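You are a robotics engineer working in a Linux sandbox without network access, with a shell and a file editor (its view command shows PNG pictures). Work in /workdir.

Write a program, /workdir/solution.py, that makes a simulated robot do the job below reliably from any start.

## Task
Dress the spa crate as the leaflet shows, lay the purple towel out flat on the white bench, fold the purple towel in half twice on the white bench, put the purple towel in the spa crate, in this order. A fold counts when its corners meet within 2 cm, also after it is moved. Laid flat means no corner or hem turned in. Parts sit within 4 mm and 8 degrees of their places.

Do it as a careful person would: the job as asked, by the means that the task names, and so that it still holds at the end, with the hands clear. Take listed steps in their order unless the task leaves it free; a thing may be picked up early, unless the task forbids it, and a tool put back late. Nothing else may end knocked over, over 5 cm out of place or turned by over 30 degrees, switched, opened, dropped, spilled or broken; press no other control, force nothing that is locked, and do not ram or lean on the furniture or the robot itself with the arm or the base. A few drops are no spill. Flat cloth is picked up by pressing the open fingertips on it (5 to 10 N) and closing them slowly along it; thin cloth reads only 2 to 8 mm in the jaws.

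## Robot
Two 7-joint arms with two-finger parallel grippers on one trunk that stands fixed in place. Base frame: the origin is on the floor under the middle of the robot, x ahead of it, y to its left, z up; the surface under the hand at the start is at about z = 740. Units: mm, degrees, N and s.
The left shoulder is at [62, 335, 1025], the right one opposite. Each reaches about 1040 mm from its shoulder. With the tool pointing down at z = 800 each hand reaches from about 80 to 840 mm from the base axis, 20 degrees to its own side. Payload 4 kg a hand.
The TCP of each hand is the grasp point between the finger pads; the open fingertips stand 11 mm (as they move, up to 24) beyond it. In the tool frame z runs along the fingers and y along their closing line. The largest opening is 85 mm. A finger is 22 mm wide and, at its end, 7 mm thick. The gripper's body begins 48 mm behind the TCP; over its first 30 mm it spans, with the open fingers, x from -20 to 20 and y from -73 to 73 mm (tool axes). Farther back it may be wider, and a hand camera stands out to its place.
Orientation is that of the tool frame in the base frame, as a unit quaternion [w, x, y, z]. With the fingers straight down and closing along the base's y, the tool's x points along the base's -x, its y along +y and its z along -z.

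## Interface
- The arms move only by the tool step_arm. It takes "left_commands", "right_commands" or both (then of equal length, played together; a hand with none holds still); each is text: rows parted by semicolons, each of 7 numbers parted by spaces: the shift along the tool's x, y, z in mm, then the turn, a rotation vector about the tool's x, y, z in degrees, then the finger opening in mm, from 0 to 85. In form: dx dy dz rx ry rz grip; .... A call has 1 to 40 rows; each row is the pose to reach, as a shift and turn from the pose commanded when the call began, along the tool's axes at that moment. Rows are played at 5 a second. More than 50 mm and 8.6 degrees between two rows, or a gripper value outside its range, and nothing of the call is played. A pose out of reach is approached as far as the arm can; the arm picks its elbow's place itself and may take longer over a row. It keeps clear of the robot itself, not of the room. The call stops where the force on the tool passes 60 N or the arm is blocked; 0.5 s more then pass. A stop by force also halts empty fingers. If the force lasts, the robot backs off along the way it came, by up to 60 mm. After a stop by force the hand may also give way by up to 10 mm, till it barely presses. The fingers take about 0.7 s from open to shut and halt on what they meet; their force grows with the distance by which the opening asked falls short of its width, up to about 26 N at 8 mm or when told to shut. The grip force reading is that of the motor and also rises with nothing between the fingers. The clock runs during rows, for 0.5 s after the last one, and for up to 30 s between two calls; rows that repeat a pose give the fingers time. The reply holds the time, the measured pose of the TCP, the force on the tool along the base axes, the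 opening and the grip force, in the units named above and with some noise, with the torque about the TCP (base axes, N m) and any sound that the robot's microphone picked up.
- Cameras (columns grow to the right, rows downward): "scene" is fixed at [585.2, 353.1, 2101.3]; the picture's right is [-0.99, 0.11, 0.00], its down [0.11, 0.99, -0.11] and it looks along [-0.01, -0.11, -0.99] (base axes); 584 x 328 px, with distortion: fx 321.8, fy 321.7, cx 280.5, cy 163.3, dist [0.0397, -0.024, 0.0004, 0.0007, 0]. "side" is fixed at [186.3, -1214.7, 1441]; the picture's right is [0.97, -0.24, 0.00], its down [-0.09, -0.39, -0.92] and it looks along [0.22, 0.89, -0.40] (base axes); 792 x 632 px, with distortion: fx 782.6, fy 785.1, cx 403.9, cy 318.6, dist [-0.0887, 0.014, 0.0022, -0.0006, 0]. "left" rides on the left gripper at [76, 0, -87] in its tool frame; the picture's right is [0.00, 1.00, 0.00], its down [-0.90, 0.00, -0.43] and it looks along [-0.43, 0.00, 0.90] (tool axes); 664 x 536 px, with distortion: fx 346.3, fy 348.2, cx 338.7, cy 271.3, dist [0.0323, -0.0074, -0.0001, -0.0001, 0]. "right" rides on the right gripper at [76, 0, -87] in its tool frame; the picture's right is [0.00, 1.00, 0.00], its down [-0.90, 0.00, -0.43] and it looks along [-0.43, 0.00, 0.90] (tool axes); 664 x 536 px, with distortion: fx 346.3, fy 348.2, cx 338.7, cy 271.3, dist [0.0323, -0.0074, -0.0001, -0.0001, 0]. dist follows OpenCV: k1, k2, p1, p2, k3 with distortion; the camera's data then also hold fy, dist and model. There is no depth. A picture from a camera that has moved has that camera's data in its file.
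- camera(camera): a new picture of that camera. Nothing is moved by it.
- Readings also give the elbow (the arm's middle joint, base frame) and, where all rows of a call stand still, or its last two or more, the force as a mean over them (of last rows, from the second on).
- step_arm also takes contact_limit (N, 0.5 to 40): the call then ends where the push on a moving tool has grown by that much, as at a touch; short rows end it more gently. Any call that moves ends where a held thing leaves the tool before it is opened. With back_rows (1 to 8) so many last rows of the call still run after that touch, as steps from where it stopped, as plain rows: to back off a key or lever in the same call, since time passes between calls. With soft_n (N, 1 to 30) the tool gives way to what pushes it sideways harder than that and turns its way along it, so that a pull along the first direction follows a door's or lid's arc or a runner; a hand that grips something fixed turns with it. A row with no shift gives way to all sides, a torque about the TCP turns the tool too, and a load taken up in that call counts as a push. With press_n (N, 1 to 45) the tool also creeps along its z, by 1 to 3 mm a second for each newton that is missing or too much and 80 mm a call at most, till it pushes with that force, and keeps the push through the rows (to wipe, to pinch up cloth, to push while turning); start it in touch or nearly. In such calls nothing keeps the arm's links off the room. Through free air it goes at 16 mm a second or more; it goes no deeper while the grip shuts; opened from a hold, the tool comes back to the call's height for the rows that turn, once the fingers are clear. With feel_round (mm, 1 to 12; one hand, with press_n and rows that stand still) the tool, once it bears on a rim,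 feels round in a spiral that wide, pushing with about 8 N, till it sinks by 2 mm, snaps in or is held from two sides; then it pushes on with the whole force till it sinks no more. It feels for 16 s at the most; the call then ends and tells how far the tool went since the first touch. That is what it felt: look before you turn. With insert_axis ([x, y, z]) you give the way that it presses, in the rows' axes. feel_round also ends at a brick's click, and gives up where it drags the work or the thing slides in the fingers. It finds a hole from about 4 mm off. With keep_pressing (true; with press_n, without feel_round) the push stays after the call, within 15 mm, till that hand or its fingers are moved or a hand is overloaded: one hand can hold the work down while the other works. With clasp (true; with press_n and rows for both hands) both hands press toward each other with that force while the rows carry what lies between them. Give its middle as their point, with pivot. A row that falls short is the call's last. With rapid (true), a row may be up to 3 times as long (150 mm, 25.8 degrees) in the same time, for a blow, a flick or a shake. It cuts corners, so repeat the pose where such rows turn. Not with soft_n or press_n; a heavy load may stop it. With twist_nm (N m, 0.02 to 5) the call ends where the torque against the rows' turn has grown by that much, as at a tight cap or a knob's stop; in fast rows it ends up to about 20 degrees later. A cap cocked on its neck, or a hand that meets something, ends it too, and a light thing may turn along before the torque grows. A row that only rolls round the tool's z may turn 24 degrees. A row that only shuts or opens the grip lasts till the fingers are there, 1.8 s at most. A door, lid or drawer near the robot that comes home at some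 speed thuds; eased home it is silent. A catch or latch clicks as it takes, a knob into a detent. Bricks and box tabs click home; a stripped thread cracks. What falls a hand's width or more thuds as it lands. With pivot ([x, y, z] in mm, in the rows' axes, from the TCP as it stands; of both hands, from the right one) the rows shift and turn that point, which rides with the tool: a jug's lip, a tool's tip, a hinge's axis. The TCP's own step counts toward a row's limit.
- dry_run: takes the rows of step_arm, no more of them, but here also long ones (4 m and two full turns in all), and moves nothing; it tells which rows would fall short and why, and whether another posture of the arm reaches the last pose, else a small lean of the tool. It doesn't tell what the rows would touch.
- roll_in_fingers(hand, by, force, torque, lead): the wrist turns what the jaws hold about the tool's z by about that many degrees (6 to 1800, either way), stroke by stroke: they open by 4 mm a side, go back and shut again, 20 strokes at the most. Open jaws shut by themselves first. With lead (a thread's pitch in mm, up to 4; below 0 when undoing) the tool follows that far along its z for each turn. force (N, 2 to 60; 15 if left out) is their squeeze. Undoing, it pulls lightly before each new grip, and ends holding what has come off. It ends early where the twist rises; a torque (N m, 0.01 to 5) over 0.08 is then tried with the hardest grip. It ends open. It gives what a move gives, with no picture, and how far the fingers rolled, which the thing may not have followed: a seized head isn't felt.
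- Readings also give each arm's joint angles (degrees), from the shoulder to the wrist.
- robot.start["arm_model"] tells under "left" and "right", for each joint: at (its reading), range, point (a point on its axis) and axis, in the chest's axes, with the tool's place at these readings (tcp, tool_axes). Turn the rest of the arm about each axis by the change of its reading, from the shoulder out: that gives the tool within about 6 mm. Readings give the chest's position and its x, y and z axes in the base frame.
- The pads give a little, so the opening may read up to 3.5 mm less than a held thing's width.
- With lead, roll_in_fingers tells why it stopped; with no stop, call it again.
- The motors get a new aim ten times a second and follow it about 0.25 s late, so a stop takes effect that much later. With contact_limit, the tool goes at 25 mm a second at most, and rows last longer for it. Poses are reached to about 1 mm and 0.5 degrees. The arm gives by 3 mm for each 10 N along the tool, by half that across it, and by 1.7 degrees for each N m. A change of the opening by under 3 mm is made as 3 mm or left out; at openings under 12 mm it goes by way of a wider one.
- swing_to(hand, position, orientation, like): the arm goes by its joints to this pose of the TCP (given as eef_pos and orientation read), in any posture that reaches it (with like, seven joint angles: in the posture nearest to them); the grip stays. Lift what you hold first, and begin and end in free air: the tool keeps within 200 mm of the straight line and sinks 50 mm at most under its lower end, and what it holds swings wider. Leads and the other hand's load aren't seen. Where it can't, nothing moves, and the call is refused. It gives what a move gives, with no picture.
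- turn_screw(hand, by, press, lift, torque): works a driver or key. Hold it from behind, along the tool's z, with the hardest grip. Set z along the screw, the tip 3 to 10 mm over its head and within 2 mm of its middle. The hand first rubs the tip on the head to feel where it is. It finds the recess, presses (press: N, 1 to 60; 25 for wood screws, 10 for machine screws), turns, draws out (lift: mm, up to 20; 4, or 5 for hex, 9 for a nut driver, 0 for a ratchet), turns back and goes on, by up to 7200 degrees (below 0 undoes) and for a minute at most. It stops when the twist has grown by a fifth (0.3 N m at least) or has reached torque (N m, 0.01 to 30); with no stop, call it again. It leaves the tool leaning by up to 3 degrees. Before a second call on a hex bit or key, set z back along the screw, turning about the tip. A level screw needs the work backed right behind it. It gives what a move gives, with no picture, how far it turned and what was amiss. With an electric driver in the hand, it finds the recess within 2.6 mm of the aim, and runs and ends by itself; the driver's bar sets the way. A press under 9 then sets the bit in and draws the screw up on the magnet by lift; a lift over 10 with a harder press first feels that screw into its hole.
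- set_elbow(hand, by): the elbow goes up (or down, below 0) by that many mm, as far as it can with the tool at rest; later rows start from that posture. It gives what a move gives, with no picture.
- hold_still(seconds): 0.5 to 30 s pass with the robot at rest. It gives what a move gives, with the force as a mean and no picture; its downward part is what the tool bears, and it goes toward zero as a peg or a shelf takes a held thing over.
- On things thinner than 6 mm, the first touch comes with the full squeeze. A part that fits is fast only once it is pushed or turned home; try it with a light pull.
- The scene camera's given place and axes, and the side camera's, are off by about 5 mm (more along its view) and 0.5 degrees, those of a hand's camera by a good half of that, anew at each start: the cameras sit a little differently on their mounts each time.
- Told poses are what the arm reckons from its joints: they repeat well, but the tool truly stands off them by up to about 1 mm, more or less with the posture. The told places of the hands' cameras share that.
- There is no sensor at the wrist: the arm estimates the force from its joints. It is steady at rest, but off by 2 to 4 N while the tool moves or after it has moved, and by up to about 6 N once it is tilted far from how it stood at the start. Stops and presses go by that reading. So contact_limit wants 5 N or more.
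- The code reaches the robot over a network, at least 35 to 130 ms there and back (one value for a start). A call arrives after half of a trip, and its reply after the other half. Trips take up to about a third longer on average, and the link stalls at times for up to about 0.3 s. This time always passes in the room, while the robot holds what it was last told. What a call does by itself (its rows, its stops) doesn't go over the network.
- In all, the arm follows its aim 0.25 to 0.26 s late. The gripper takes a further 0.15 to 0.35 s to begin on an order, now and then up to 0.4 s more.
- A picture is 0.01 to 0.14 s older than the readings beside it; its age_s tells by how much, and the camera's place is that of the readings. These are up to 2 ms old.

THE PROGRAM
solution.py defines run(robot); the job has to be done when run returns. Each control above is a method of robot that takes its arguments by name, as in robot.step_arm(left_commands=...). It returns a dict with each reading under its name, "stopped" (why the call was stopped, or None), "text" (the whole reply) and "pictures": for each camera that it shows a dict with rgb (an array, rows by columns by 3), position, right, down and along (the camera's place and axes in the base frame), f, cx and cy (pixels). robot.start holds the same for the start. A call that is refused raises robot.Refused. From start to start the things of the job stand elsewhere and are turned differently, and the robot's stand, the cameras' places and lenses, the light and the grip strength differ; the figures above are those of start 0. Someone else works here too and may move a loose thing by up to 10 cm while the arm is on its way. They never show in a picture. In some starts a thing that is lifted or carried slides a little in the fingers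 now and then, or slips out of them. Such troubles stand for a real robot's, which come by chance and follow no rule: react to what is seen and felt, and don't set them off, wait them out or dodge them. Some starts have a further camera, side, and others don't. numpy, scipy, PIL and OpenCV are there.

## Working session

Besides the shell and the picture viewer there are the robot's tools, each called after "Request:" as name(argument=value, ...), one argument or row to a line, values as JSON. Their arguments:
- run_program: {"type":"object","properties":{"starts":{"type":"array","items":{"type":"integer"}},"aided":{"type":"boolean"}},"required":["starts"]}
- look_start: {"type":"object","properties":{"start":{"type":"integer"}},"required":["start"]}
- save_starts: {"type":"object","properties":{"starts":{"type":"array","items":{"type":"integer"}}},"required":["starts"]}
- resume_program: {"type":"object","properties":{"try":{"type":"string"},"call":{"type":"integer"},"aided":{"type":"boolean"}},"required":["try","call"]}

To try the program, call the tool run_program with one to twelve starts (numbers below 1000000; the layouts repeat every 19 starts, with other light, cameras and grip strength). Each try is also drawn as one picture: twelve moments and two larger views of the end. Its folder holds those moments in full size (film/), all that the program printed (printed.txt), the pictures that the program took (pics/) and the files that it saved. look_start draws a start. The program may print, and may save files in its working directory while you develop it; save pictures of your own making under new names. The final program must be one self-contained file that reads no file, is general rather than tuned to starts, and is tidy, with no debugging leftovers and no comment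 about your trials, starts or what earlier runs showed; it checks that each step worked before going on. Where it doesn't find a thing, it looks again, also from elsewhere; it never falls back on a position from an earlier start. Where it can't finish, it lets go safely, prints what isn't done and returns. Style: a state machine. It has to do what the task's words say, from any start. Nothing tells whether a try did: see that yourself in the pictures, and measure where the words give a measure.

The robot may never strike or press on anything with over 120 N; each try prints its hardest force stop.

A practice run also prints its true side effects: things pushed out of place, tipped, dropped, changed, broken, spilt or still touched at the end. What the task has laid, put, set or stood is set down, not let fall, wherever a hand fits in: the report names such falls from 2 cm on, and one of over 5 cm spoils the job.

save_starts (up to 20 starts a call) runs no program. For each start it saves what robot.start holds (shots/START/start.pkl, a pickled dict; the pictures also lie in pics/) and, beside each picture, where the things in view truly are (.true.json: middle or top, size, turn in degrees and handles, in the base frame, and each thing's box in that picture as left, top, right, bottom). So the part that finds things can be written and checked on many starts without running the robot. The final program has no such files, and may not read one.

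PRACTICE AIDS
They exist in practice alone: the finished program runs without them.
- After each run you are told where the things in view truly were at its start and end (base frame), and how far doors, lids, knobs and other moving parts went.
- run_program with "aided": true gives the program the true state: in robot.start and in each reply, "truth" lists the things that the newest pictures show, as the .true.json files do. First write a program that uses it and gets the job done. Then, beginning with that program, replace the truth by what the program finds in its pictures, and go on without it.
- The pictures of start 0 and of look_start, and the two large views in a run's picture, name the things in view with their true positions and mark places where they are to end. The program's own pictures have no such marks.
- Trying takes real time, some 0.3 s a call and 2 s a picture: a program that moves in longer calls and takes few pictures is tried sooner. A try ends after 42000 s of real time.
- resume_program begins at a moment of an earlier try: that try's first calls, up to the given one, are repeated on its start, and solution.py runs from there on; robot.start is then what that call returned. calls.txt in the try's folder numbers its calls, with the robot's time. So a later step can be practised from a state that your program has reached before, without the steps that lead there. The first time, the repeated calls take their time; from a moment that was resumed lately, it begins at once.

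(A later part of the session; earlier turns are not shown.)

Request:
run_program(
  starts=[201,202,203,204,205,206,207,208,209,210,211,213],
  aided=true,
)

```text
start 201: the program ran to its end; ended at 730 s after 335 calls; force stops 0; side effects: none; picture: runs/031_start201/film.png
truly, at the start (base frame, mm): spa crate middle [596.0, 105.0, 758.0], turned -180.0 degrees; citrus lotion bottle middle [809.0, -254.0, 795.0], turned -109.0 degrees; bath salts jar middle [656.0, -223.0, 782.0], turned -93.0 degrees; guest soap middle [506.0, -350.0, 774.0], turned 148.0 degrees; red votive candle middle [557.0, -243.0, 773.0], turned -154.0 degrees; yellow clip bow middle [588.0, -139.0, 761.0], turned -178.0 degrees; purple towel middle [640.0, 449.0, 762.0], its own corners [[521.0, 425.0, 746.0], [608.0, 371.0, 747.0], [755.0, 327.0, 747.0], [558.0, 469.0, 798.0]], 26% lying open; white bench top [588.0, 190.0, 740.0], turned -90.0 degrees; spa crate top [566.0, 105.0, 745.0], turned -180.0 degrees; tulle frill middle [339.0, -638.0, 971.0]; tulle frill middle [338.0, -669.0, 975.0]; fern gift bag back handle middle [317.0, -650.0, 1009.0], turned -90.0 degrees; lilac gift bag back handle middle [545.0, -727.0, 1002.0], turned -91.0 degrees; lilac gift bag front handle middle [510.0, -736.0, 997.0], turned -89.0 degrees; peony gift bag back handle middle [472.0, -755.0, 1022.0], turned -92.0 degrees; lilac gift bow middle [492.0, -754.0, 1000.0], turned -89.0 degrees
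truly, at the end (base frame, mm): spa crate middle [597.0, 104.0, 758.0], turned -179.0 degrees; citrus lotion bottle middle [698.0, 13.0, 803.0], turned 19.0 degrees; bath salts jar middle [696.0, 76.0, 782.0], turned 2.0 degrees; guest soap middle [695.0, 138.0, 782.0], turned -179.0 degrees; red votive candle middle [694.0, 199.0, 773.0], turned -64.0 degrees; yellow clip bow middle [495.0, 231.0, 799.0], turned 180.0 degrees; purple towel middle [520.0, 522.0, 743.0], its own corners [[627.0, 300.0, 743.0], [356.0, 337.0, 754.0], [408.0, 747.0, 745.0], [680.0, 714.0, 746.0]], 100% lying open; white bench top [588.0, 190.0, 740.0], turned -90.0 degrees; spa crate top [566.0, 104.0, 745.0], turned -179.0 degrees

start 202: the program ran to its end; ended at 770 s after 377 calls; force stops 0; side effects: none; picture: runs/031_start202/film.png
truly, at the start (base frame, mm): spa crate middle [474.0, 116.0, 758.0], turned 59.0 degrees; citrus lotion bottle middle [769.0, -174.0, 795.0], turned 90.0 degrees; bath salts jar middle [677.0, -153.0, 763.0], turned 117.0 degrees; guest soap middle [593.0, -124.0, 782.0], turned 52.0 degrees; red votive candle middle [479.0, -295.0, 769.0], turned -53.0 degrees; yellow clip bow middle [382.0, -235.0, 758.0], turned 96.0 degrees; purple towel middle [629.0, 426.0, 762.0], its own corners [[527.0, 391.0, 743.0], [626.0, 349.0, 743.0], [750.0, 329.0, 748.0], [553.0, 424.0, 796.0]], 27% lying open; white bench top [588.0, 190.0, 740.0], turned -90.0 degrees; spa crate top [490.0, 142.0, 745.0], turned 59.0 degrees; tulle frill middle [339.0, -638.0, 971.0]; lilac gift bag back handle middle [545.0, -727.0, 1002.0], turned -91.0 degrees; peony gift bag back handle middle [472.0, -755.0, 1022.0], turned -92.0 degrees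; lilac gift bag front handle middle [510.0, -736.0, 997.0], turned -89.0 degrees; fern gift bag back handle middle [317.0, -650.0, 1009.0], turned -90.0 degrees; tulle frill middle [337.0, -670.0, 975.0]; lilac gift bow middle [492.0, -754.0, 1000.0], turned -89.0 degrees
truly, at the end (base frame, mm): spa crate middle [474.0, 116.0, 758.0], turned 59.0 degrees; citrus lotion bottle middle [342.0, 78.0, 803.0], turned -173.0 degrees; bath salts jar middle [397.0, 47.0, 782.0], turned 50.0 degrees; guest soap middle [449.0, 15.0, 782.0], turned 59.0 degrees; red votive candle middle [502.0, -16.0, 773.0], turned -18.0 degrees; yellow clip bow middle [635.0, 137.0, 799.0], turned 59.0 degrees; purple towel middle [327.0, 522.0, 748.0], its own corners [[264.0, 274.0, 743.0], [464.0, 415.0, 744.0], [277.0, 769.0, 761.0], [450.0, 618.0, 749.0]], 53% lying open; white bench top [588.0, 190.0, 740.0], turned -90.0 degrees; spa crate top [489.0, 142.0, 745.0], turned 59.0 degrees

start 203: the program ran to its end; ended at 797 s after 307 calls; force stops 2, the hardest at 83 N; side effects: none; picture: runs/031_start203/film.png
truly, at the start (base frame, mm): spa crate middle [438.0, 106.0, 758.0], turned 150.0 degrees; citrus lotion bottle middle [676.0, -143.0, 803.0], turned -93.0 degrees; bath salts jar middle [780.0, -297.0, 774.0], turned -167.0 degrees; guest soap middle [429.0, -221.0, 774.0], turned -79.0 degrees; red votive candle middle [583.0, -347.0, 765.0], turned -174.0 degrees; yellow clip bow middle [789.0, -156.0, 753.0], turned -46.0 degrees; purple towel middle [623.0, 454.0, 762.0], its own corners [[538.0, 374.0, 746.0], [651.0, 383.0, 744.0], [772.0, 407.0, 747.0], [551.0, 434.0, 776.0]], 28% lying open; white bench top [588.0, 190.0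, 740.0], turned -90.0 degrees; spa crate top [412.0, 122.0, 745.0], turned 150.0 degrees; spa goods board middle [628.0, -170.0, 753.0], turned -93.0 degrees; spa crate leaflet middle [875.0, 279.0, 873.0], turned -95.0 degrees
truly, at the end (base frame, mm): spa crate middle [422.0, 94.0, 758.0], turned 162.0 degrees; citrus lotion bottle middle [486.0, -26.0, 803.0], turned 174.0 degrees; bath salts jar middle [505.0, 35.0, 782.0], turned -28.0 degrees; guest soap middle [525.0, 94.0, 782.0], turned 162.0 degrees; red votive candle middle [545.0, 152.0, 773.0], turned 117.0 degrees; yellow clip bow middle [367.0, 248.0, 799.0], turned 161.0 degrees; purple towel middle [423.0, 510.0, 761.0], its own corners [[482.0, 589.0, 767.0], [302.0, 444.0, 749.0], [469.0, 467.0, 743.0], [407.0, 498.0, 748.0]], 24% lying open; white bench top [588.0, 190.0, 740.0], turned -90.0 degrees; spa crate top [393.0, 104.0, 745.0], turned 162.0 degrees; tulle frill middle [339.0, -638.0, 971.0]; fern gift bag back handle middle [317.0, -650.0, 1009.0], turned -90.0 degrees; tulle frill middle [337.0, -670.0, 975.0]; lilac gift bag back handle middle [545.0, -727.0, 1002.0], turned -91.0 degrees; peony gift bag back handle middle [472.0, -755.0, 1022.0], turned -92.0 degrees; lilac gift bag front handle middle [510.0, -736.0, 997.0], turned -89.0 degrees; shower gel bottle middle [294.0, -616.0, 837.0], turned -83.0 degrees

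start 204: the program ran to its end; ended at 674 s after 269 calls; force stops 0; side effects: none; picture: runs/031_start204/film.png
truly, at the start (base frame, mm): spa crate middle [576.0, 108.0, 758.0], turned -113.0 degrees; citrus lotion bottle middle [344.0, -47.0, 795.0], turned 90.0 degrees; bath salts jar middle [626.0, -197.0, 782.0], turned -70.0 degrees; guest soap middle [528.0, -132.0, 782.0], turned 77.0 degrees; red votive candle middle [829.0, -180.0, 765.0], turned -45.0 degrees; yellow clip bow middle [418.0, -224.0, 753.0], turned 14.0 degrees; purple towel middle [558.0, 421.0, 761.0], its own corners [[448.0, 383.0, 745.0], [545.0, 341.0, 745.0], [692.0, 325.0, 743.0], [469.0, 436.0, 799.0]], 27% lying open; white bench top [588.0, 190.0, 740.0], turned -90.0 degrees; spa crate top [564.0, 80.0, 745.0], turned -113.0 degrees; tulle frill middle [339.0, -638.0, 971.0]; lilac gift bag back handle middle [545.0, -727.0, 1002.0], turned -91.0 degrees; fern gift bag back handle middle [317.0, -650.0, 1009.0], turned -90.0 degrees; tulle frill middle [337.0, -670.0, 975.0]; lilac gift bag front handle middle [510.0, -736.0, 997.0], turned -89.0 degrees; peony gift bag back handle middle [472.0, -755.0, 1022.0], turned -92.0 degrees; lilac gift bow middle [492.0, -754.0, 1000.0], turned -89.0 degrees
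truly, at the end (base frame, mm): spa crate middle [577.0, 108.0, 758.0], turned -113.0 degrees; citrus lotion bottle middle [701.0, 164.0, 803.0], turned -130.0 degrees; bath salts jar middle [644.0, 187.0, 782.0], turned 80.0 degrees; guest soap middle [588.0, 211.0, 782.0], turned 67.0 degrees; red votive candle middle [529.0, 236.0, 773.0], turned -26.0 degrees; yellow clip bow middle [420.0, 66.0, 799.0], turned -111.0 degrees; purple towel middle [395.0, 478.0, 746.0], its own corners [[489.0, 254.0, 743.0], [350.0, 296.0, 751.0], [363.0, 674.0, 786.0], [529.0, 667.0, 745.0]], 77% lying open; white bench top [588.0, 190.0, 740.0], turned -90.0 degrees; spa crate top [565.0, 80.0, 745.0], turned -113.0 degrees

start 205: the program ran to its end; ended at 935 s after 450 calls; force stops 0; side effects: none; picture: runs/031_start205/film.png
truly, at the start (base frame, mm): spa crate middle [540.0, 124.0, 758.0], turned 170.0 degrees; citrus lotion bottle middle [709.0, -228.0, 803.0], turned 46.0 degrees; bath salts jar middle [508.0, -293.0, 774.0], turned -170.0 degrees; guest soap middle [589.0, -115.0, 782.0], turned -39.0 degrees; red votive candle middle [671.0, -59.0, 760.0], turned -178.0 degrees; yellow clip bow middle [497.0, -109.0, 761.0], turned 1.0 degrees; purple towel middle [601.0, 403.0, 761.0], its own corners [[495.0, 362.0, 745.0], [597.0, 324.0, 745.0], [706.0, 294.0, 748.0], [519.0, 389.0, 801.0]], 28% lying open; white bench top [588.0, 190.0, 740.0], turned -90.0 degrees; spa crate top [510.0, 130.0, 745.0], turned 170.0 degrees; tulle frill middle [339.0, -638.0, 971.0]; lilac gift bag back handle middle [545.0, -727.0, 1002.0], turned -91.0 degrees; tulle frill middle [337.0, -670.0, 975.0]; lilac gift bag front handle middle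 [510.0, -736.0, 997.0], turned -89.0 degrees; fern gift bag back handle middle [317.0, -650.0, 1009.0], turned -90.0 degrees; peony gift bag back handle middle [472.0, -755.0, 1022.0], turned -92.0 degrees; lilac gift bow middle [492.0, -754.0, 1000.0], turned -89.0 degrees
truly, at the end (base frame, mm): spa crate middle [539.0, 124.0, 758.0], turned 170.0 degrees; citrus lotion bottle middle [621.0, 16.0, 803.0], turned 72.0 degrees; bath salts jar middle [631.0, 77.0, 782.0], turned -44.0 degrees; guest soap middle [642.0, 138.0, 782.0], turned -10.0 degrees; red votive candle middle [653.0, 200.0, 773.0], turned 52.0 degrees; yellow clip bow middle [463.0, 268.0, 799.0], turned 168.0 degrees; purple towel middle [470.0, 78.0, 763.0], its own corners [[384.0, 4.0, 770.0], [409.0, 23.0, 756.0], [407.0, 28.0, 762.0], [401.0, 25.0, 752.0]], 22% lying open; white bench top [588.0, 190.0, 740.0], turned -90.0 degrees; spa crate top [509.0, 129.0, 745.0], turned 170.0 degrees; tulle frill middle [339.0, -638.0, 971.0]; fern gift bag back handle middle [317.0, -650.0, 1009.0], turned -90.0 degrees; fern gift bag front handle middle [271.0, -655.0, 1003.0], turned -88.0 degrees; bottle cap middle [294.0, -616.0, 914.0], turned -83.0 degrees; tulle frill middle [337.0, -670.0, 975.0]; fern gift bow middle [253.0, -659.0, 986.0], turned -88.0 degrees; lilac gift bag back handle middle [545.0, -727.0, 1002.0], turned -91.0 degrees

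start 206: the program ran to its end; ended at 795 s after 391 calls; force stops 0; side effects: none; picture: runs/031_start206/film.png
truly, at the start (base frame, mm): spa crate middle [513.0, 129.0, 758.0], turned 161.0 degrees; citrus lotion bottle middle [585.0, -118.0, 803.0], turned -71.0 degrees; bath salts jar middle [752.0, -187.0, 774.0], turned 8.0 degrees; guest soap middle [834.0, -186.0, 774.0], turned -156.0 degrees; red votive candle middle [554.0, -280.0, 765.0], turned -4.0 degrees; yellow clip bow middle [409.0, -201.0, 760.0], turned -81.0 degrees; purple towel middle [552.0, 429.0, 760.0], its own corners [[442.0, 392.0, 745.0], [537.0, 350.0, 744.0], [675.0, 315.0, 749.0], [462.0, 440.0, 803.0]], 30% lying open; white bench top [588.0, 190.0, 740.0], turned -90.0 degrees; spa crate top [485.0, 139.0, 745.0], turned 161.0 degrees; tulle frill middle [339.0, -638.0, 971.0]; lilac gift bag back handle middle [545.0, -727.0, 1002.0], turned -91.0 degrees; lilac gift bag front handle middle [510.0, -736.0, 997.0], turned -89.0 degrees; tulle frill middle [338.0, -669.0, 975.0]; fern gift bag back handle middle [317.0, -650.0, 1009.0], turned -90.0 degrees; peony gift bag back handle middle [472.0, -755.0, 1022.0], turned -92.0 degrees; lilac gift bow middle [492.0, -754.0, 1000.0], turned -89.0 degrees
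truly, at the end (base frame, mm): spa crate middle [510.0, 129.0, 758.0], turned 162.0 degrees; citrus lotion bottle middle [576.0, 9.0, 803.0], turned 87.0 degrees; bath salts jar middle [596.0, 69.0, 782.0], turned -31.0 degrees; guest soap middle [615.0, 128.0, 782.0], turned 162.0 degrees; red votive candle middle [634.0, 187.0, 773.0], turned -68.0 degrees; yellow clip bow middle [455.0, 282.0, 799.0], turned 161.0 degrees; purple towel middle [430.0, 98.0, 762.0], its own corners [[352.0, 52.0, 754.0], [333.0, 46.0, 777.0], [357.0, 58.0, 758.0], [363.0, 53.0, 754.0]], 22% lying open; white bench top [588.0, 190.0, 740.0], turned -90.0 degrees; spa crate top [481.0, 138.0, 745.0], turned 162.0 degrees; tulle frill middle [339.0, -638.0, 971.0]; fern gift bag back handle middle [317.0, -650.0, 1009.0], turned -90.0 degrees; fern gift bag front handle middle [271.0, -655.0, 1003.0], turned -88.0 degrees; tulle frill middle [338.0, -669.0, 975.0]; fern gift bow middle [253.0, -659.0, 986.0], turned -88.0 degrees; lilac gift bag back handle middle [545.0, -727.0, 1002.0], turned -91.0 degrees; clear cap middle [300.0, -691.0, 934.0], turned -85.0 degrees

start 207: the program ran to its end; ended at 872 s after 396 calls; force stops 0; side effects: none; picture: runs/031_start207/film.png
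truly, at the start (base frame, mm): spa crate middle [592.0, 72.0, 758.0], turned 89.0 degrees; citrus lotion bottle middle [807.0, -184.0, 795.0], turned 47.0 degrees; bath salts jar middle [726.0, -138.0, 774.0], turned -45.0 degrees; guest soap middle [579.0, -128.0, 782.0], turned 123.0 degrees; red votive candle middle [705.0, -337.0, 765.0], turned 149.0 degrees; yellow clip bow middle [377.0, -81.0, 758.0], turned 6.0 degrees; purple towel middle [591.0, 449.0, 761.0], its own corners [[491.0, 391.0, 745.0], [599.0, 368.0, 745.0], [707.0, 364.0, 747.0], [517.0, 434.0, 781.0]], 28% lying open; white bench top [588.0, 190.0, 740.0], turned -90.0 degrees; spa crate top [593.0, 102.0, 745.0], turned 89.0 degrees; tulle frill middle [339.0, -638.0, 971.0]; peony gift bag back handle middle [472.0, -755.0, 1022.0], turned -92.0 degrees; fern gift bag back handle middle [317.0, -650.0, 1009.0], turned -90.0 degrees; tulle frill middle [337.0, -670.0, 975.0]; lilac gift bag back handle middle [545.0, -727.0, 1002.0], turned -91.0 degrees; lilac gift bag front handle middle [510.0, -736.0, 997.0], turned -89.0 degrees; lilac gift bow middle [492.0, -754.0, 1000.0], turned -89.0 degrees
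truly, at the end (base frame, mm): spa crate middle [594.0, 72.0, 758.0], turned 89.0 degrees; citrus lotion bottle middle [501.0, -25.0, 803.0], turned -2.0 degrees; bath salts jar middle [563.0, -25.0, 782.0], turned -87.0 degrees; guest soap middle [624.0, -28.0, 782.0], turned 89.0 degrees; red votive candle middle [687.0, -28.0, 773.0], turned 154.0 degrees; yellow clip bow middle [724.0, 170.0, 799.0], turned 88.0 degrees; purple towel middle [582.0, 115.0, 757.0], its own corners [[502.0, 195.0, 762.0], [496.0, 188.0, 766.0], [488.0, 194.0, 748.0], [474.0, 184.0, 754.0]], 27% lying open; white bench top [588.0, 190.0, 740.0], turned -90.0 degrees; spa crate top [595.0, 103.0, 745.0], turned 89.0 degrees; tulle frill middle [339.0, -638.0, 971.0]; fern gift bag back handle middle [317.0, -650.0, 1009.0], turned -90.0 degrees; fern gift bag front handle middle [271.0, -655.0, 1003.0], turned -88.0 degrees; tulle frill middle [337.0, -670.0, 975.0]; fern gift bow middle [253.0, -659.0, 986.0], turned -88.0 degrees; peony gift bag back handle middle [472.0, -755.0, 1022.0], turned -92.0 degrees; lilac gift bag front handle middle [510.0, -736.0, 997.0], turned -89.0 degrees

start 208: the program ran to its end; ended at 1076 s after 481 calls; force stops 0; side effects: none; picture: runs/031_start208/film.png
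truly, at the start (base frame, mm): spa crate middle [646.0, 136.0, 758.0], turned 0.0 degrees; citrus lotion bottle middle [642.0, -56.0, 760.0], turned 116.0 degrees; bath salts jar middle [809.0, -111.0, 774.0], turned 173.0 degrees; guest soap middle [548.0, -180.0, 782.0], turned 20.0 degrees; red votive candle middle [705.0, -73.0, 765.0], turned -69.0 degrees; yellow clip bow middle [350.0, -134.0, 758.0], turned -124.0 degrees; purple towel middle [592.0, 451.0, 761.0], its own corners [[486.0, 412.0, 745.0], [587.0, 375.0, 744.0], [684.0, 346.0, 746.0], [518.0, 468.0, 790.0]], 26% lying open; white bench top [588.0, 190.0, 740.0], turned -90.0 degrees; spa crate top [676.0, 136.0, 745.0], turned 0.0 degrees; tulle frill middle [339.0, -638.0, 971.0]; lilac gift bag back handle middle [545.0, -727.0, 1002.0], turned -91.0 degrees; tulle frill middle [338.0, -669.0, 975.0]; lilac gift bag front handle middle [510.0, -736.0, 997.0], turned -89.0 degrees; fern gift bag back handle middle [317.0, -650.0, 1009.0], turned -90.0 degrees; peony gift bag back handle middle [472.0, -755.0, 1022.0], turned -92.0 degrees; lilac gift bow middle [492.0, -754.0, 1000.0], turned -89.0 degrees
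truly, at the end (base frame, mm): spa crate middle [647.0, 141.0, 758.0], turned 0.0 degrees; citrus lotion bottle middle [548.0, 234.0, 803.0], turned 117.0 degrees; bath salts jar middle [548.0, 172.0, 782.0], turned 99.0 degrees; guest soap middle [547.0, 109.0, 782.0], turned -1.0 degrees; red votive candle middle [548.0, 49.0, 773.0], turned 4.0 degrees; yellow clip bow middle [748.0, 14.0, 799.0], turned 0.0 degrees; purple towel middle [362.0, 552.0, 743.0], its own corners [[237.0, 349.0, 751.0], [509.0, 350.0, 743.0], [474.0, 763.0, 750.0], [209.0, 744.0, 743.0]], 97% lying open; white bench top [588.0, 190.0, 740.0], turned -90.0 degrees; spa crate top [677.0, 142.0, 745.0], turned 0.0 degrees

start 209: the program ran to its end; ended at 711 s after 345 calls; force stops 0; side effects: none; picture: runs/031_start209/film.png
truly, at the start (base frame, mm): spa crate middle [465.0, 143.0, 758.0], turned 110.0 degrees; citrus lotion bottle middle [389.0, -158.0, 795.0], turned -134.0 degrees; bath salts jar middle [537.0, -316.0, 774.0], turned -156.0 degrees; guest soap middle [604.0, -182.0, 782.0], turned -92.0 degrees; red votive candle middle [814.0, -5.0, 765.0], turned 92.0 degrees; yellow clip bow middle [713.0, -162.0, 761.0], turned 162.0 degrees; purple towel middle [573.0, 425.0, 761.0], its own corners [[469.0, 380.0, 745.0], [573.0, 347.0, 745.0], [685.0, 324.0, 746.0], [488.0, 408.0, 794.0]], 28% lying open; white bench top [588.0, 190.0, 740.0], turned -90.0 degrees; spa crate top [455.0, 171.0, 745.0], turned 110.0 degrees; tulle frill middle [339.0, -638.0, 971.0]; lilac gift bag back handle middle [545.0, -727.0, 1002.0], turned -91.0 degrees; tulle frill middle [337.0, -670.0, 975.0]; lilac gift bag front handle middle [510.0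, -736.0, 997.0], turned -89.0 degrees; fern gift bag back handle middle [317.0, -650.0, 1009.0], turned -90.0 degrees; peony gift bag back handle middle [472.0, -755.0, 1022.0], turned -92.0 degrees; lilac gift bow middle [492.0, -754.0, 1000.0], turned -89.0 degrees
truly, at the end (base frame, mm): spa crate middle [465.0, 143.0, 758.0], turned 110.0 degrees; citrus lotion bottle middle [412.0, 19.0, 803.0], turned -117.0 degrees; bath salts jar middle [470.0, 41.0, 782.0], turned -40.0 degrees; guest soap middle [529.0, 63.0, 782.0], turned -70.0 degrees; red votive candle middle [587.0, 83.0, 773.0], turned 44.0 degrees; yellow clip bow middle [551.0, 281.0, 799.0], turned 110.0 degrees; purple towel middle [569.0, 376.0, 768.0], its own corners [[541.0, 468.0, 743.0], [542.0, 413.0, 768.0], [650.0, 415.0, 743.0], [609.0, 312.0, 744.0]], 18% lying open; white bench top [588.0, 190.0, 740.0], turned -90.0 degrees; spa crate top [455.0, 172.0, 745.0], turned 110.0 degrees; tulle frill middle [339.0, -638.0, 971.0]; fern gift bag back handle middle [317.0, -650.0, 1009.0], turned -90.0 degrees; fern gift bag front handle middle [271.0, -655.0, 1003.0], turned -88.0 degrees; bottle cap middle [294.0, -616.0, 914.0], turned -83.0 degrees; tulle frill middle [337.0, -670.0, 975.0]; fern gift bow middle [253.0, -659.0, 986.0], turned -88.0 degrees; lilac gift bag back handle middle [545.0, -727.0, 1002.0], turned -91.0 degrees

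start 210: the program ran to its end; ended at 781 s after 357 calls; force stops 0; side effects: none; picture: runs/031_start210/film.png
truly, at the start (base frame, mm): spa crate middle [498.0, 94.0, 758.0], turned 95.0 degrees; citrus lotion bottle middle [818.0, -86.0, 795.0], turned 10.0 degrees; bath salts jar middle [661.0, -314.0, 774.0], turned -65.0 degrees; guest soap middle [423.0, -134.0, 779.0], turned 36.0 degrees; red votive candle middle [723.0, -12.0, 765.0], turned 146.0 degrees; yellow clip bow middle [450.0, -218.0, 761.0], turned -7.0 degrees; purple towel middle [600.0, 444.0, 760.0], its own corners [[485.0, 409.0, 745.0], [581.0, 363.0, 746.0], [748.0, 367.0, 748.0], [516.0, 456.0, 783.0]], 28% lying open; white bench top [588.0, 190.0, 740.0], turned -90.0 degrees; spa crate top [496.0, 124.0, 745.0], turned 95.0 degrees; tulle frill middle [339.0, -638.0, 971.0]; tulle frill middle [338.0, -669.0, 975.0]; lilac gift bag back handle middle [545.0, -727.0, 1002.0], turned -91.0 degrees; lilac gift bag front handle middle [510.0, -736.0, 997.0], turned -89.0 degrees; fern gift bag back handle middle [317.0, -650.0, 1009.0], turned -90.0 degrees; bottle cap middle [442.0, -730.0, 914.0], turned -80.0 degrees; lilac gift bow middle [492.0, -754.0, 1000.0], turned -89.0 degrees
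truly, at the end (base frame, mm): spa crate middle [498.0, 94.0, 758.0], turned 95.0 degrees; citrus lotion bottle middle [414.0, -11.0, 803.0], turned -64.0 degrees; bath salts jar middle [475.0, -6.0, 782.0], turned -103.0 degrees; guest soap middle [538.0, -1.0, 782.0], turned 95.0 degrees; red votive candle middle [599.0, 3.0, 773.0], turned 38.0 degrees; yellow clip bow middle [618.0, 204.0, 799.0], turned 94.0 degrees; purple towel middle [449.0, 150.0, 760.0], its own corners [[367.0, 209.0, 768.0], [368.0, 193.0, 750.0], [373.0, 195.0, 753.0], [367.0, 207.0, 748.0]], 23% lying open; white bench top [588.0, 190.0, 740.0], turned -90.0 degrees; spa crate top [496.0, 125.0, 745.0], turned 95.0 degrees; tulle frill middle [339.0, -638.0, 971.0]; fern gift bag back handle middle [317.0, -650.0, 1009.0], turned -90.0 degrees; fern gift bag front handle middle [271.0, -655.0, 1003.0], turned -88.0 degrees; bottle cap middle [294.0, -616.0, 914.0], turned -83.0 degrees; tulle frill middle [338.0, -669.0, 975.0]; fern gift bow middle [253.0, -659.0, 986.0], turned -88.0 degrees; lilac gift bag back handle middle [545.0, -727.0, 1002.0], turned -91.0 degrees

start 211: the program ran to its end; ended at 866 s after 409 calls; force stops 0; side effects: none; picture: runs/031_start211/film.png
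truly, at the start (base frame, mm): spa crate middle [526.0, 110.0, 758.0], turned -108.0 degrees; citrus lotion bottle middle [685.0, -315.0, 795.0], turned 58.0 degrees; bath salts jar middle [511.0, -144.0, 782.0], turned -65.0 degrees; guest soap middle [517.0, -242.0, 782.0], turned -43.0 degrees; red votive candle middle [696.0, -249.0, 765.0], turned -167.0 degrees; yellow clip bow middle [385.0, -219.0, 757.0], turned 78.0 degrees; purple towel middle [615.0, 377.0, 761.0], its own corners [[516.0, 322.0, 746.0], [622.0, 302.0, 744.0], [748.0, 299.0, 747.0], [550.0, 383.0, 792.0]], 28% lying open; white bench top [588.0, 190.0, 740.0], turned -90.0 degrees; spa crate top [517.0, 81.0, 745.0], turned -108.0 degrees; spa goods board middle [522.0, -184.0, 753.0], turned -89.0 degrees
truly, at the end (base frame, mm): spa crate middle [527.0, 111.0, 758.0], turned -108.0 degrees; citrus lotion bottle middle [647.0, 178.0, 803.0], turned 116.0 degrees; bath salts jar middle [587.0, 196.0, 782.0], turned 76.0 degrees; guest soap middle [528.0, 214.0, 782.0], turned 72.0 degrees; red votive candle middle [468.0, 234.0, 773.0], turned 144.0 degrees; yellow clip bow middle [375.0, 55.0, 799.0], turned -109.0 degrees; purple towel middle [554.0, 52.0, 762.0], its own corners [[608.0, -37.0, 775.0], [611.0, -30.0, 749.0], [600.0, -39.0, 758.0], [619.0, -5.0, 747.0]], 23% lying open; white bench top [588.0, 190.0, 740.0], turned -90.0 degrees; spa crate top [518.0, 82.0, 745.0], turned -108.0 degrees; tulle frill middle [339.0, -638.0, 971.0]; fern gift bag back handle middle [317.0, -650.0, 1009.0], turned -90.0 degrees; fern gift bag front handle middle [271.0, -655.0, 1003.0], turned -88.0 degrees; bottle cap middle [294.0, -616.0, 914.0], turned -83.0 degrees; tulle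 frill middle [337.0, -670.0, 975.0]; fern gift bow middle [253.0, -659.0, 986.0], turned -88.0 degrees; lilac gift bag back handle middle [545.0, -727.0, 1002.0], turned -91.0 degrees

start 213: the program ran to its end; ended at 848 s after 385 calls; force stops 0; side effects: none; picture: runs/031_start213/film.png
truly, at the start (base frame, mm): spa crate middle [501.0, 67.0, 758.0], turned -89.0 degrees; citrus lotion bottle middle [596.0, -131.0, 803.0], turned 123.0 degrees; bath salts jar middle [412.0, -246.0, 774.0], turned 99.0 degrees; guest soap middle [803.0, -233.0, 774.0], turned -106.0 degrees; red votive candle middle [790.0, -160.0, 760.0], turned 89.0 degrees; yellow clip bow middle [766.0, -312.0, 753.0], turned 151.0 degrees; purple towel middle [608.0, 366.0, 762.0], its own corners [[510.0, 312.0, 746.0], [622.0, 290.0, 743.0], [737.0, 286.0, 746.0], [544.0, 382.0, 783.0]], 27% lying open; white bench top [588.0, 190.0, 740.0], turned -90.0 degrees; spa crate top [501.0, 37.0, 745.0], turned -89.0 degrees; tulle frill middle [339.0, -638.0, 971.0]; peony gift bag back handle middle [472.0, -755.0, 1022.0], turned -92.0 degrees; fern gift bag back handle middle [317.0, -650.0, 1009.0], turned -90.0 degrees; lilac gift bag back handle middle [545.0, -727.0, 1002.0], turned -91.0 degrees; lilac gift bag front handle middle [510.0, -736.0, 997.0], turned -89.0 degrees; tulle frill middle [337.0, -670.0, 975.0]; lilac gift bow middle [492.0, -754.0, 1000.0], turned -89.0 degrees
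truly, at the end (base frame, mm): spa crate middle [499.0, 68.0, 758.0], turned -88.0 degrees; citrus lotion bottle middle [589.0, 170.0, 803.0], turned 41.0 degrees; bath salts jar middle [527.0, 169.0, 782.0], turned -15.0 degrees; guest soap middle [464.0, 167.0, 782.0], turned -88.0 degrees; red votive candle middle [402.0, 165.0, 773.0], turned -125.0 degrees; yellow clip bow middle [374.0, -36.0, 799.0], turned -86.0 degrees; purple towel middle [527.0, 11.0, 759.0], its own corners [[613.0, -49.0, 763.0], [614.0, -55.0, 768.0], [623.0, -55.0, 748.0], [625.0, -54.0, 754.0]], 24% lying open; spa crate top [500.0, 38.0, 745.0], turned -88.0 degrees; tulle frill middle [339.0, -638.0, 971.0]; fern gift bag back handle middle [317.0, -650.0, 1009.0], turned -90.0 degrees; fern gift bag front handle middle [271.0, -655.0, 1003.0], turned -88.0 degrees; bottle cap middle [294.0, -616.0, 914.0], turned -83.0 degrees; tulle frill middle [337.0, -670.0, 975.0]; fern gift bow middle [253.0, -659.0, 986.0], turned -88.0 degrees; lilac gift bag back handle middle [545.0, -727.0, 1002.0], turned -91.0 degrees; clear cap middle [300.0, -691.0, 934.0], turned -85.0 degrees
```

```bash
cd /workdir; for s in 205 206 207 210 211 213 201 202 203 204 208 209; do echo == $s; grep -h "TUNE\|NOOK\|CHECK\|PACK" runs/031_start$s/log.txt | cut -c1-170; done
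```

```text
== 205
TUNE {'gate': 30, 'opening': 0, 'press': 13, 'back': 62}
  see #394 a0.267 box [147. 217.] PACK 17  -8,+4 -11,+13 -10,+1 z [ 6. 10. 16. 23.]
  NOOK laid max 23 -18,-40,9 -23,-44,14 -24,-27,17 -14,-48,24 mid [-100. -117.   19.] crate [539.0, 124.0] 170.0
  NOOK d=0 max 13 -19,-3,8 -24,-8,19 -28,-3,13 -15,3,45 mid [-88. -81.  21.] crate [539.0, 124.0] 170.0
  NOOK d=10 max 26 -19,-3,8 -24,-8,20 -28,-3,13 -14,16,43 mid [-80. -75.  22.] crate [539.0, 124.0] 170.0
  see #429 a0.246 box [154. 196.] PACK 26  -5,-5 -8,+1 +7,+19 z [ 8. 20. 13. 43.]
  CHECK True [125. 153.   0.]
  NOOK d=20 max 30 -15,-3,11 -21,-6,23 -25,-3,16 -7,20,40 mid [-74. -71.  22.] crate [539.0, 124.0] 170.0
  NOOK d=30 max 33 -10,-4,12 -16,-8,22 -19,-3,16 3,20,30 mid [-69. -68.  23.] crate [539.0, 124.0] 170.0
  see #445 a0.240 box [155. 194.] PACK 33  -5,-4 -8,+1 +13,+24 z [12. 22. 16. 30.]
  CHECK True [141. 158.   0.]
== 206
TUNE {'gate': 30, 'opening': 36, 'press': 13, 'back': 62}
  see #331 a0.264 box [145. 217.] PACK 13  -5,+2 +0,+7 -6,-4 z [ 4.  9. 17. 21.]
  NOOK laid max 23 -27,-55,8 -31,-38,9 -20,-33,10 -19,-48,27 mid [-106. -121.   17.] crate [513.0, 131.0] 161.0
  NOOK d=0 max 19 -18,-13,11 -25,-8,8 -14,-3,8 -7,-3,36 mid [-89. -84.  19.] crate [513.0, 130.0] 161.0
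  NOOK d=10 max 27 -17,-11,11 -25,-8,8 -14,-3,8 -3,8,39 mid [-79. -78.  20.] crate [513.0, 130.0] 161.0
  see #367 a0.253 box [158. 198.] PACK 27  -8,+3 +3,+9 +14,+20 z [11.  8.  8. 39.]
  CHECK True [131. 144.   0.]
  NOOK d=20 max 30 -13,-11,15 -20,-7,11 -10,-3,11 5,9,39 mid [-70. -73.  21.] crate [513.0, 130.0] 161.0
  NOOK d=30 max 31 -5,-10,18 -13,-7,14 -3,-3,14 14,9,37 mid [-62. -71.  22.] crate [510.0, 129.0] 162.0
  see #383 a0.233 box [151. 201.] PACK 31  -7,+2 +2,+7 +17,+20 z [18. 14. 14. 37.]
  CHECK True [147. 156.   0.]
== 207
TUNE {'gate': 30, 'opening': 0, 'press': 18, 'back': 62}
  see #340 a0.273 box [147. 221.] PACK 26  -4,+9 +4,-15 -8,-7 z [ 4. 10. 19. 21.]
  NOOK laid max 22 -22,-38,14 -29,-24,12 -20,-45,35 -34,-37,36 mid [ -96. -126.   18.] crate [594.0, 72.0] 89.0
  NOOK d=0 max 29 -10,-18,8 -19,-4,14 -9,-31,22 -16,-26,26 mid [ -86. -112.   17.] crate [594.0, 72.0] 89.0
  NOOK d=10 max 29 -10,-18,8 -19,-4,14 -9,-31,22 -15,-26,26 mid [ -86. -112.   17.] crate [594.0, 72.0] 89.0
  see #373 a0.270 box [144. 225.] PACK 29  -10,+13 +2,-13 -4,-8 z [ 8. 14. 22. 26.]
  CHECK True [122. 122.   0.]
  NOOK d=20 max 29 -10,-18,8 -19,-4,14 -9,-31,22 -15,-26,26 mid [ -86. -112.   17.] crate [594.0, 72.0] 89.0
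  NOOK d=30 max 30 -9,-17,8 -19,-3,14 -8,-31,22 -15,-25,26 mid [ -86. -112.   17.] crate [594.0, 72.0] 89.0
  see #389 a0.267 box [142. 225.] PACK 30  -11,+13 +2,-14 -5,-9 z [ 8. 14. 22. 26.]
  CHECK True [121. 122.   0.]
== 210
TUNE {'gate': 30, 'opening': 36, 'press': 13, 'back': 80}
  see #302 a0.279 box [159. 215.] PACK 11  -5,+0 -6,+6 -1,-4 z [ 3. 12. 17. 23.]
  NOOK laid max 20 -23,-41,8 -36,-40,14 -36,-26,15 -22,-40,26 mid [ -97. -127.   17.] crate [499.0, 94.0] 95.0
  NOOK d=0 max 18 -7,-5,8 -20,-9,14 -22,-3,10 -4,-3,32 mid [-77. -92.  19.] crate [499.0, 94.0] 95.0
  NOOK d=10 max 19 -6,-4,8 -18,-8,13 -21,-3,10 -2,-4,31 mid [-72. -86.  19.] crate [499.0, 94.0] 95.0
  see #336 a0.243 box [150. 209.] PACK 19  -12,-4 -15,+1 +4,+1 z [ 8. 13. 10. 31.]
  CHECK True [125. 136.   0.]
  NOOK d=20 max 17 -5,-3,8 -17,-8,13 -19,-3,10 -2,-4,30 mid [-70. -83.  20.] crate [499.0, 94.0] 95.0
  NOOK d=30 max 16 -5,-4,8 -17,-9,13 -19,-4,10 -3,-5,28 mid [-69. -81.  20.] crate [498.0, 94.0] 95.0
  see #352 a0.235 box [154. 206.] PACK 16  -12,-5 -14,-0 +2,-0 z [ 8. 13. 10. 28.]
  CHECK True [127. 140.   0.]
== 211
TUNE {'gate': 30, 'opening': 0, 'press': 18, 'back': 80}
  see #355 a0.271 box [148. 225.] PACK 25  +9,+5 -4,+24 +4,+10 z [ 3.  8. 10. 20.]
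  NOOK laid max 41 -57,-43,8 -23,-65,18 -34,-47,8 -23,-50,35 mid [-110. -128.   20.] crate [527.0, 111.0] -108.0
  NOOK d=0 max 37 -47,-2,8 -12,-12,18 -23,-3,8 -15,-2,36 mid [-91. -89.  20.] crate [527.0, 111.0] -108.0
  NOOK d=10 max 37 -47,-2,7 -11,-9,19 -23,-3,9 -15,-2,36 mid [-86. -84.  21.] crate [527.0, 111.0] -108.0
  see #388 a0.236 box [142. 202.] PACK 37  +37,-3 +24,+1 +32,+4 z [ 7. 19.  9. 36.]
  CHECK True [120. 138.   0.]
  NOOK d=20 max 38 -47,-2,7 -10,-9,19 -22,-2,10 -14,-3,35 mid [-82. -81.  21.] crate [527.0, 111.0] -108.0
  NOOK d=30 max 39 -47,-2,7 -9,-9,18 -21,-2,9 -13,-2,35 mid [-81. -81.  22.] crate [527.0, 111.0] -108.0
  see #404 a0.232 box [143. 203.] PACK 39  +39,-5 +26,+2 +34,+2 z [ 7. 18.  9. 35.]
  CHECK True [119. 139.   0.]
== 213
TUNE {'gate': 30, 'opening': 36, 'press': 18, 'back': 80}
  see #328 a0.265 box [148. 215.] PACK 17  -2,+3 -4,-14 -3,-14 z [ 3.  8. 19. 31.]
  NOOK laid max 23 -15,-21,8 -17,-30,20 -24,-43,30 -22,-40,36 mid [ -84. -129.   19.] crate [499.0, 68.0] -88.0
  NOOK d=0 max 13 -3,-5,8 -3,-4,14 -9,-16,23 -2,-15,29 mid [ -73. -102.   18.] crate [499.0, 68.0] -88.0
  NOOK d=10 max 13 -2,-5,8 -3,-4,14 -9,-16,23 -2,-14,29 mid [ -72. -102.   18.] crate [499.0, 68.0] -88.0
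  see #362 a0.255 box [149. 212.] PACK 13  -1,+1 -7,-11 -0,-9 z [ 8. 14. 23. 29.]
  CHECK True [126. 129.   0.]
  NOOK d=20 max 13 -2,-5,8 -3,-3,14 -8,-15,23 -2,-14,29 mid [-71. -99.  19.] crate [499.0, 68.0] -88.0
  NOOK d=30 max 13 -2,-5,8 -3,-3,14 -8,-15,23 -2,-14,28 mid [-71. -99.  19.] crate [499.0, 68.0] -88.0
  see #378 a0.253 box [150. 211.] PACK 13  -1,+2 -6,-10 -0,-9 z [ 8. 14. 23. 28.]
  CHECK True [125. 128.   0.]
== 201
TUNE {'gate': 30, 'opening': 0, 'press': 13, 'back': 48}
== 202
TUNE {'gate': 30, 'opening': 36, 'press': 13, 'back': 48}
== 203
TUNE {'gate': 30, 'opening': 0, 'press': 18, 'back': 48}
== 204
TUNE {'gate': 30, 'opening': 36, 'press': 18, 'back': 48}
== 208
TUNE {'gate': 30, 'opening': 36, 'press': 18, 'back': 62}
== 209
TUNE {'gate': 30, 'opening': 0, 'press': 13, 'back': 80}
```

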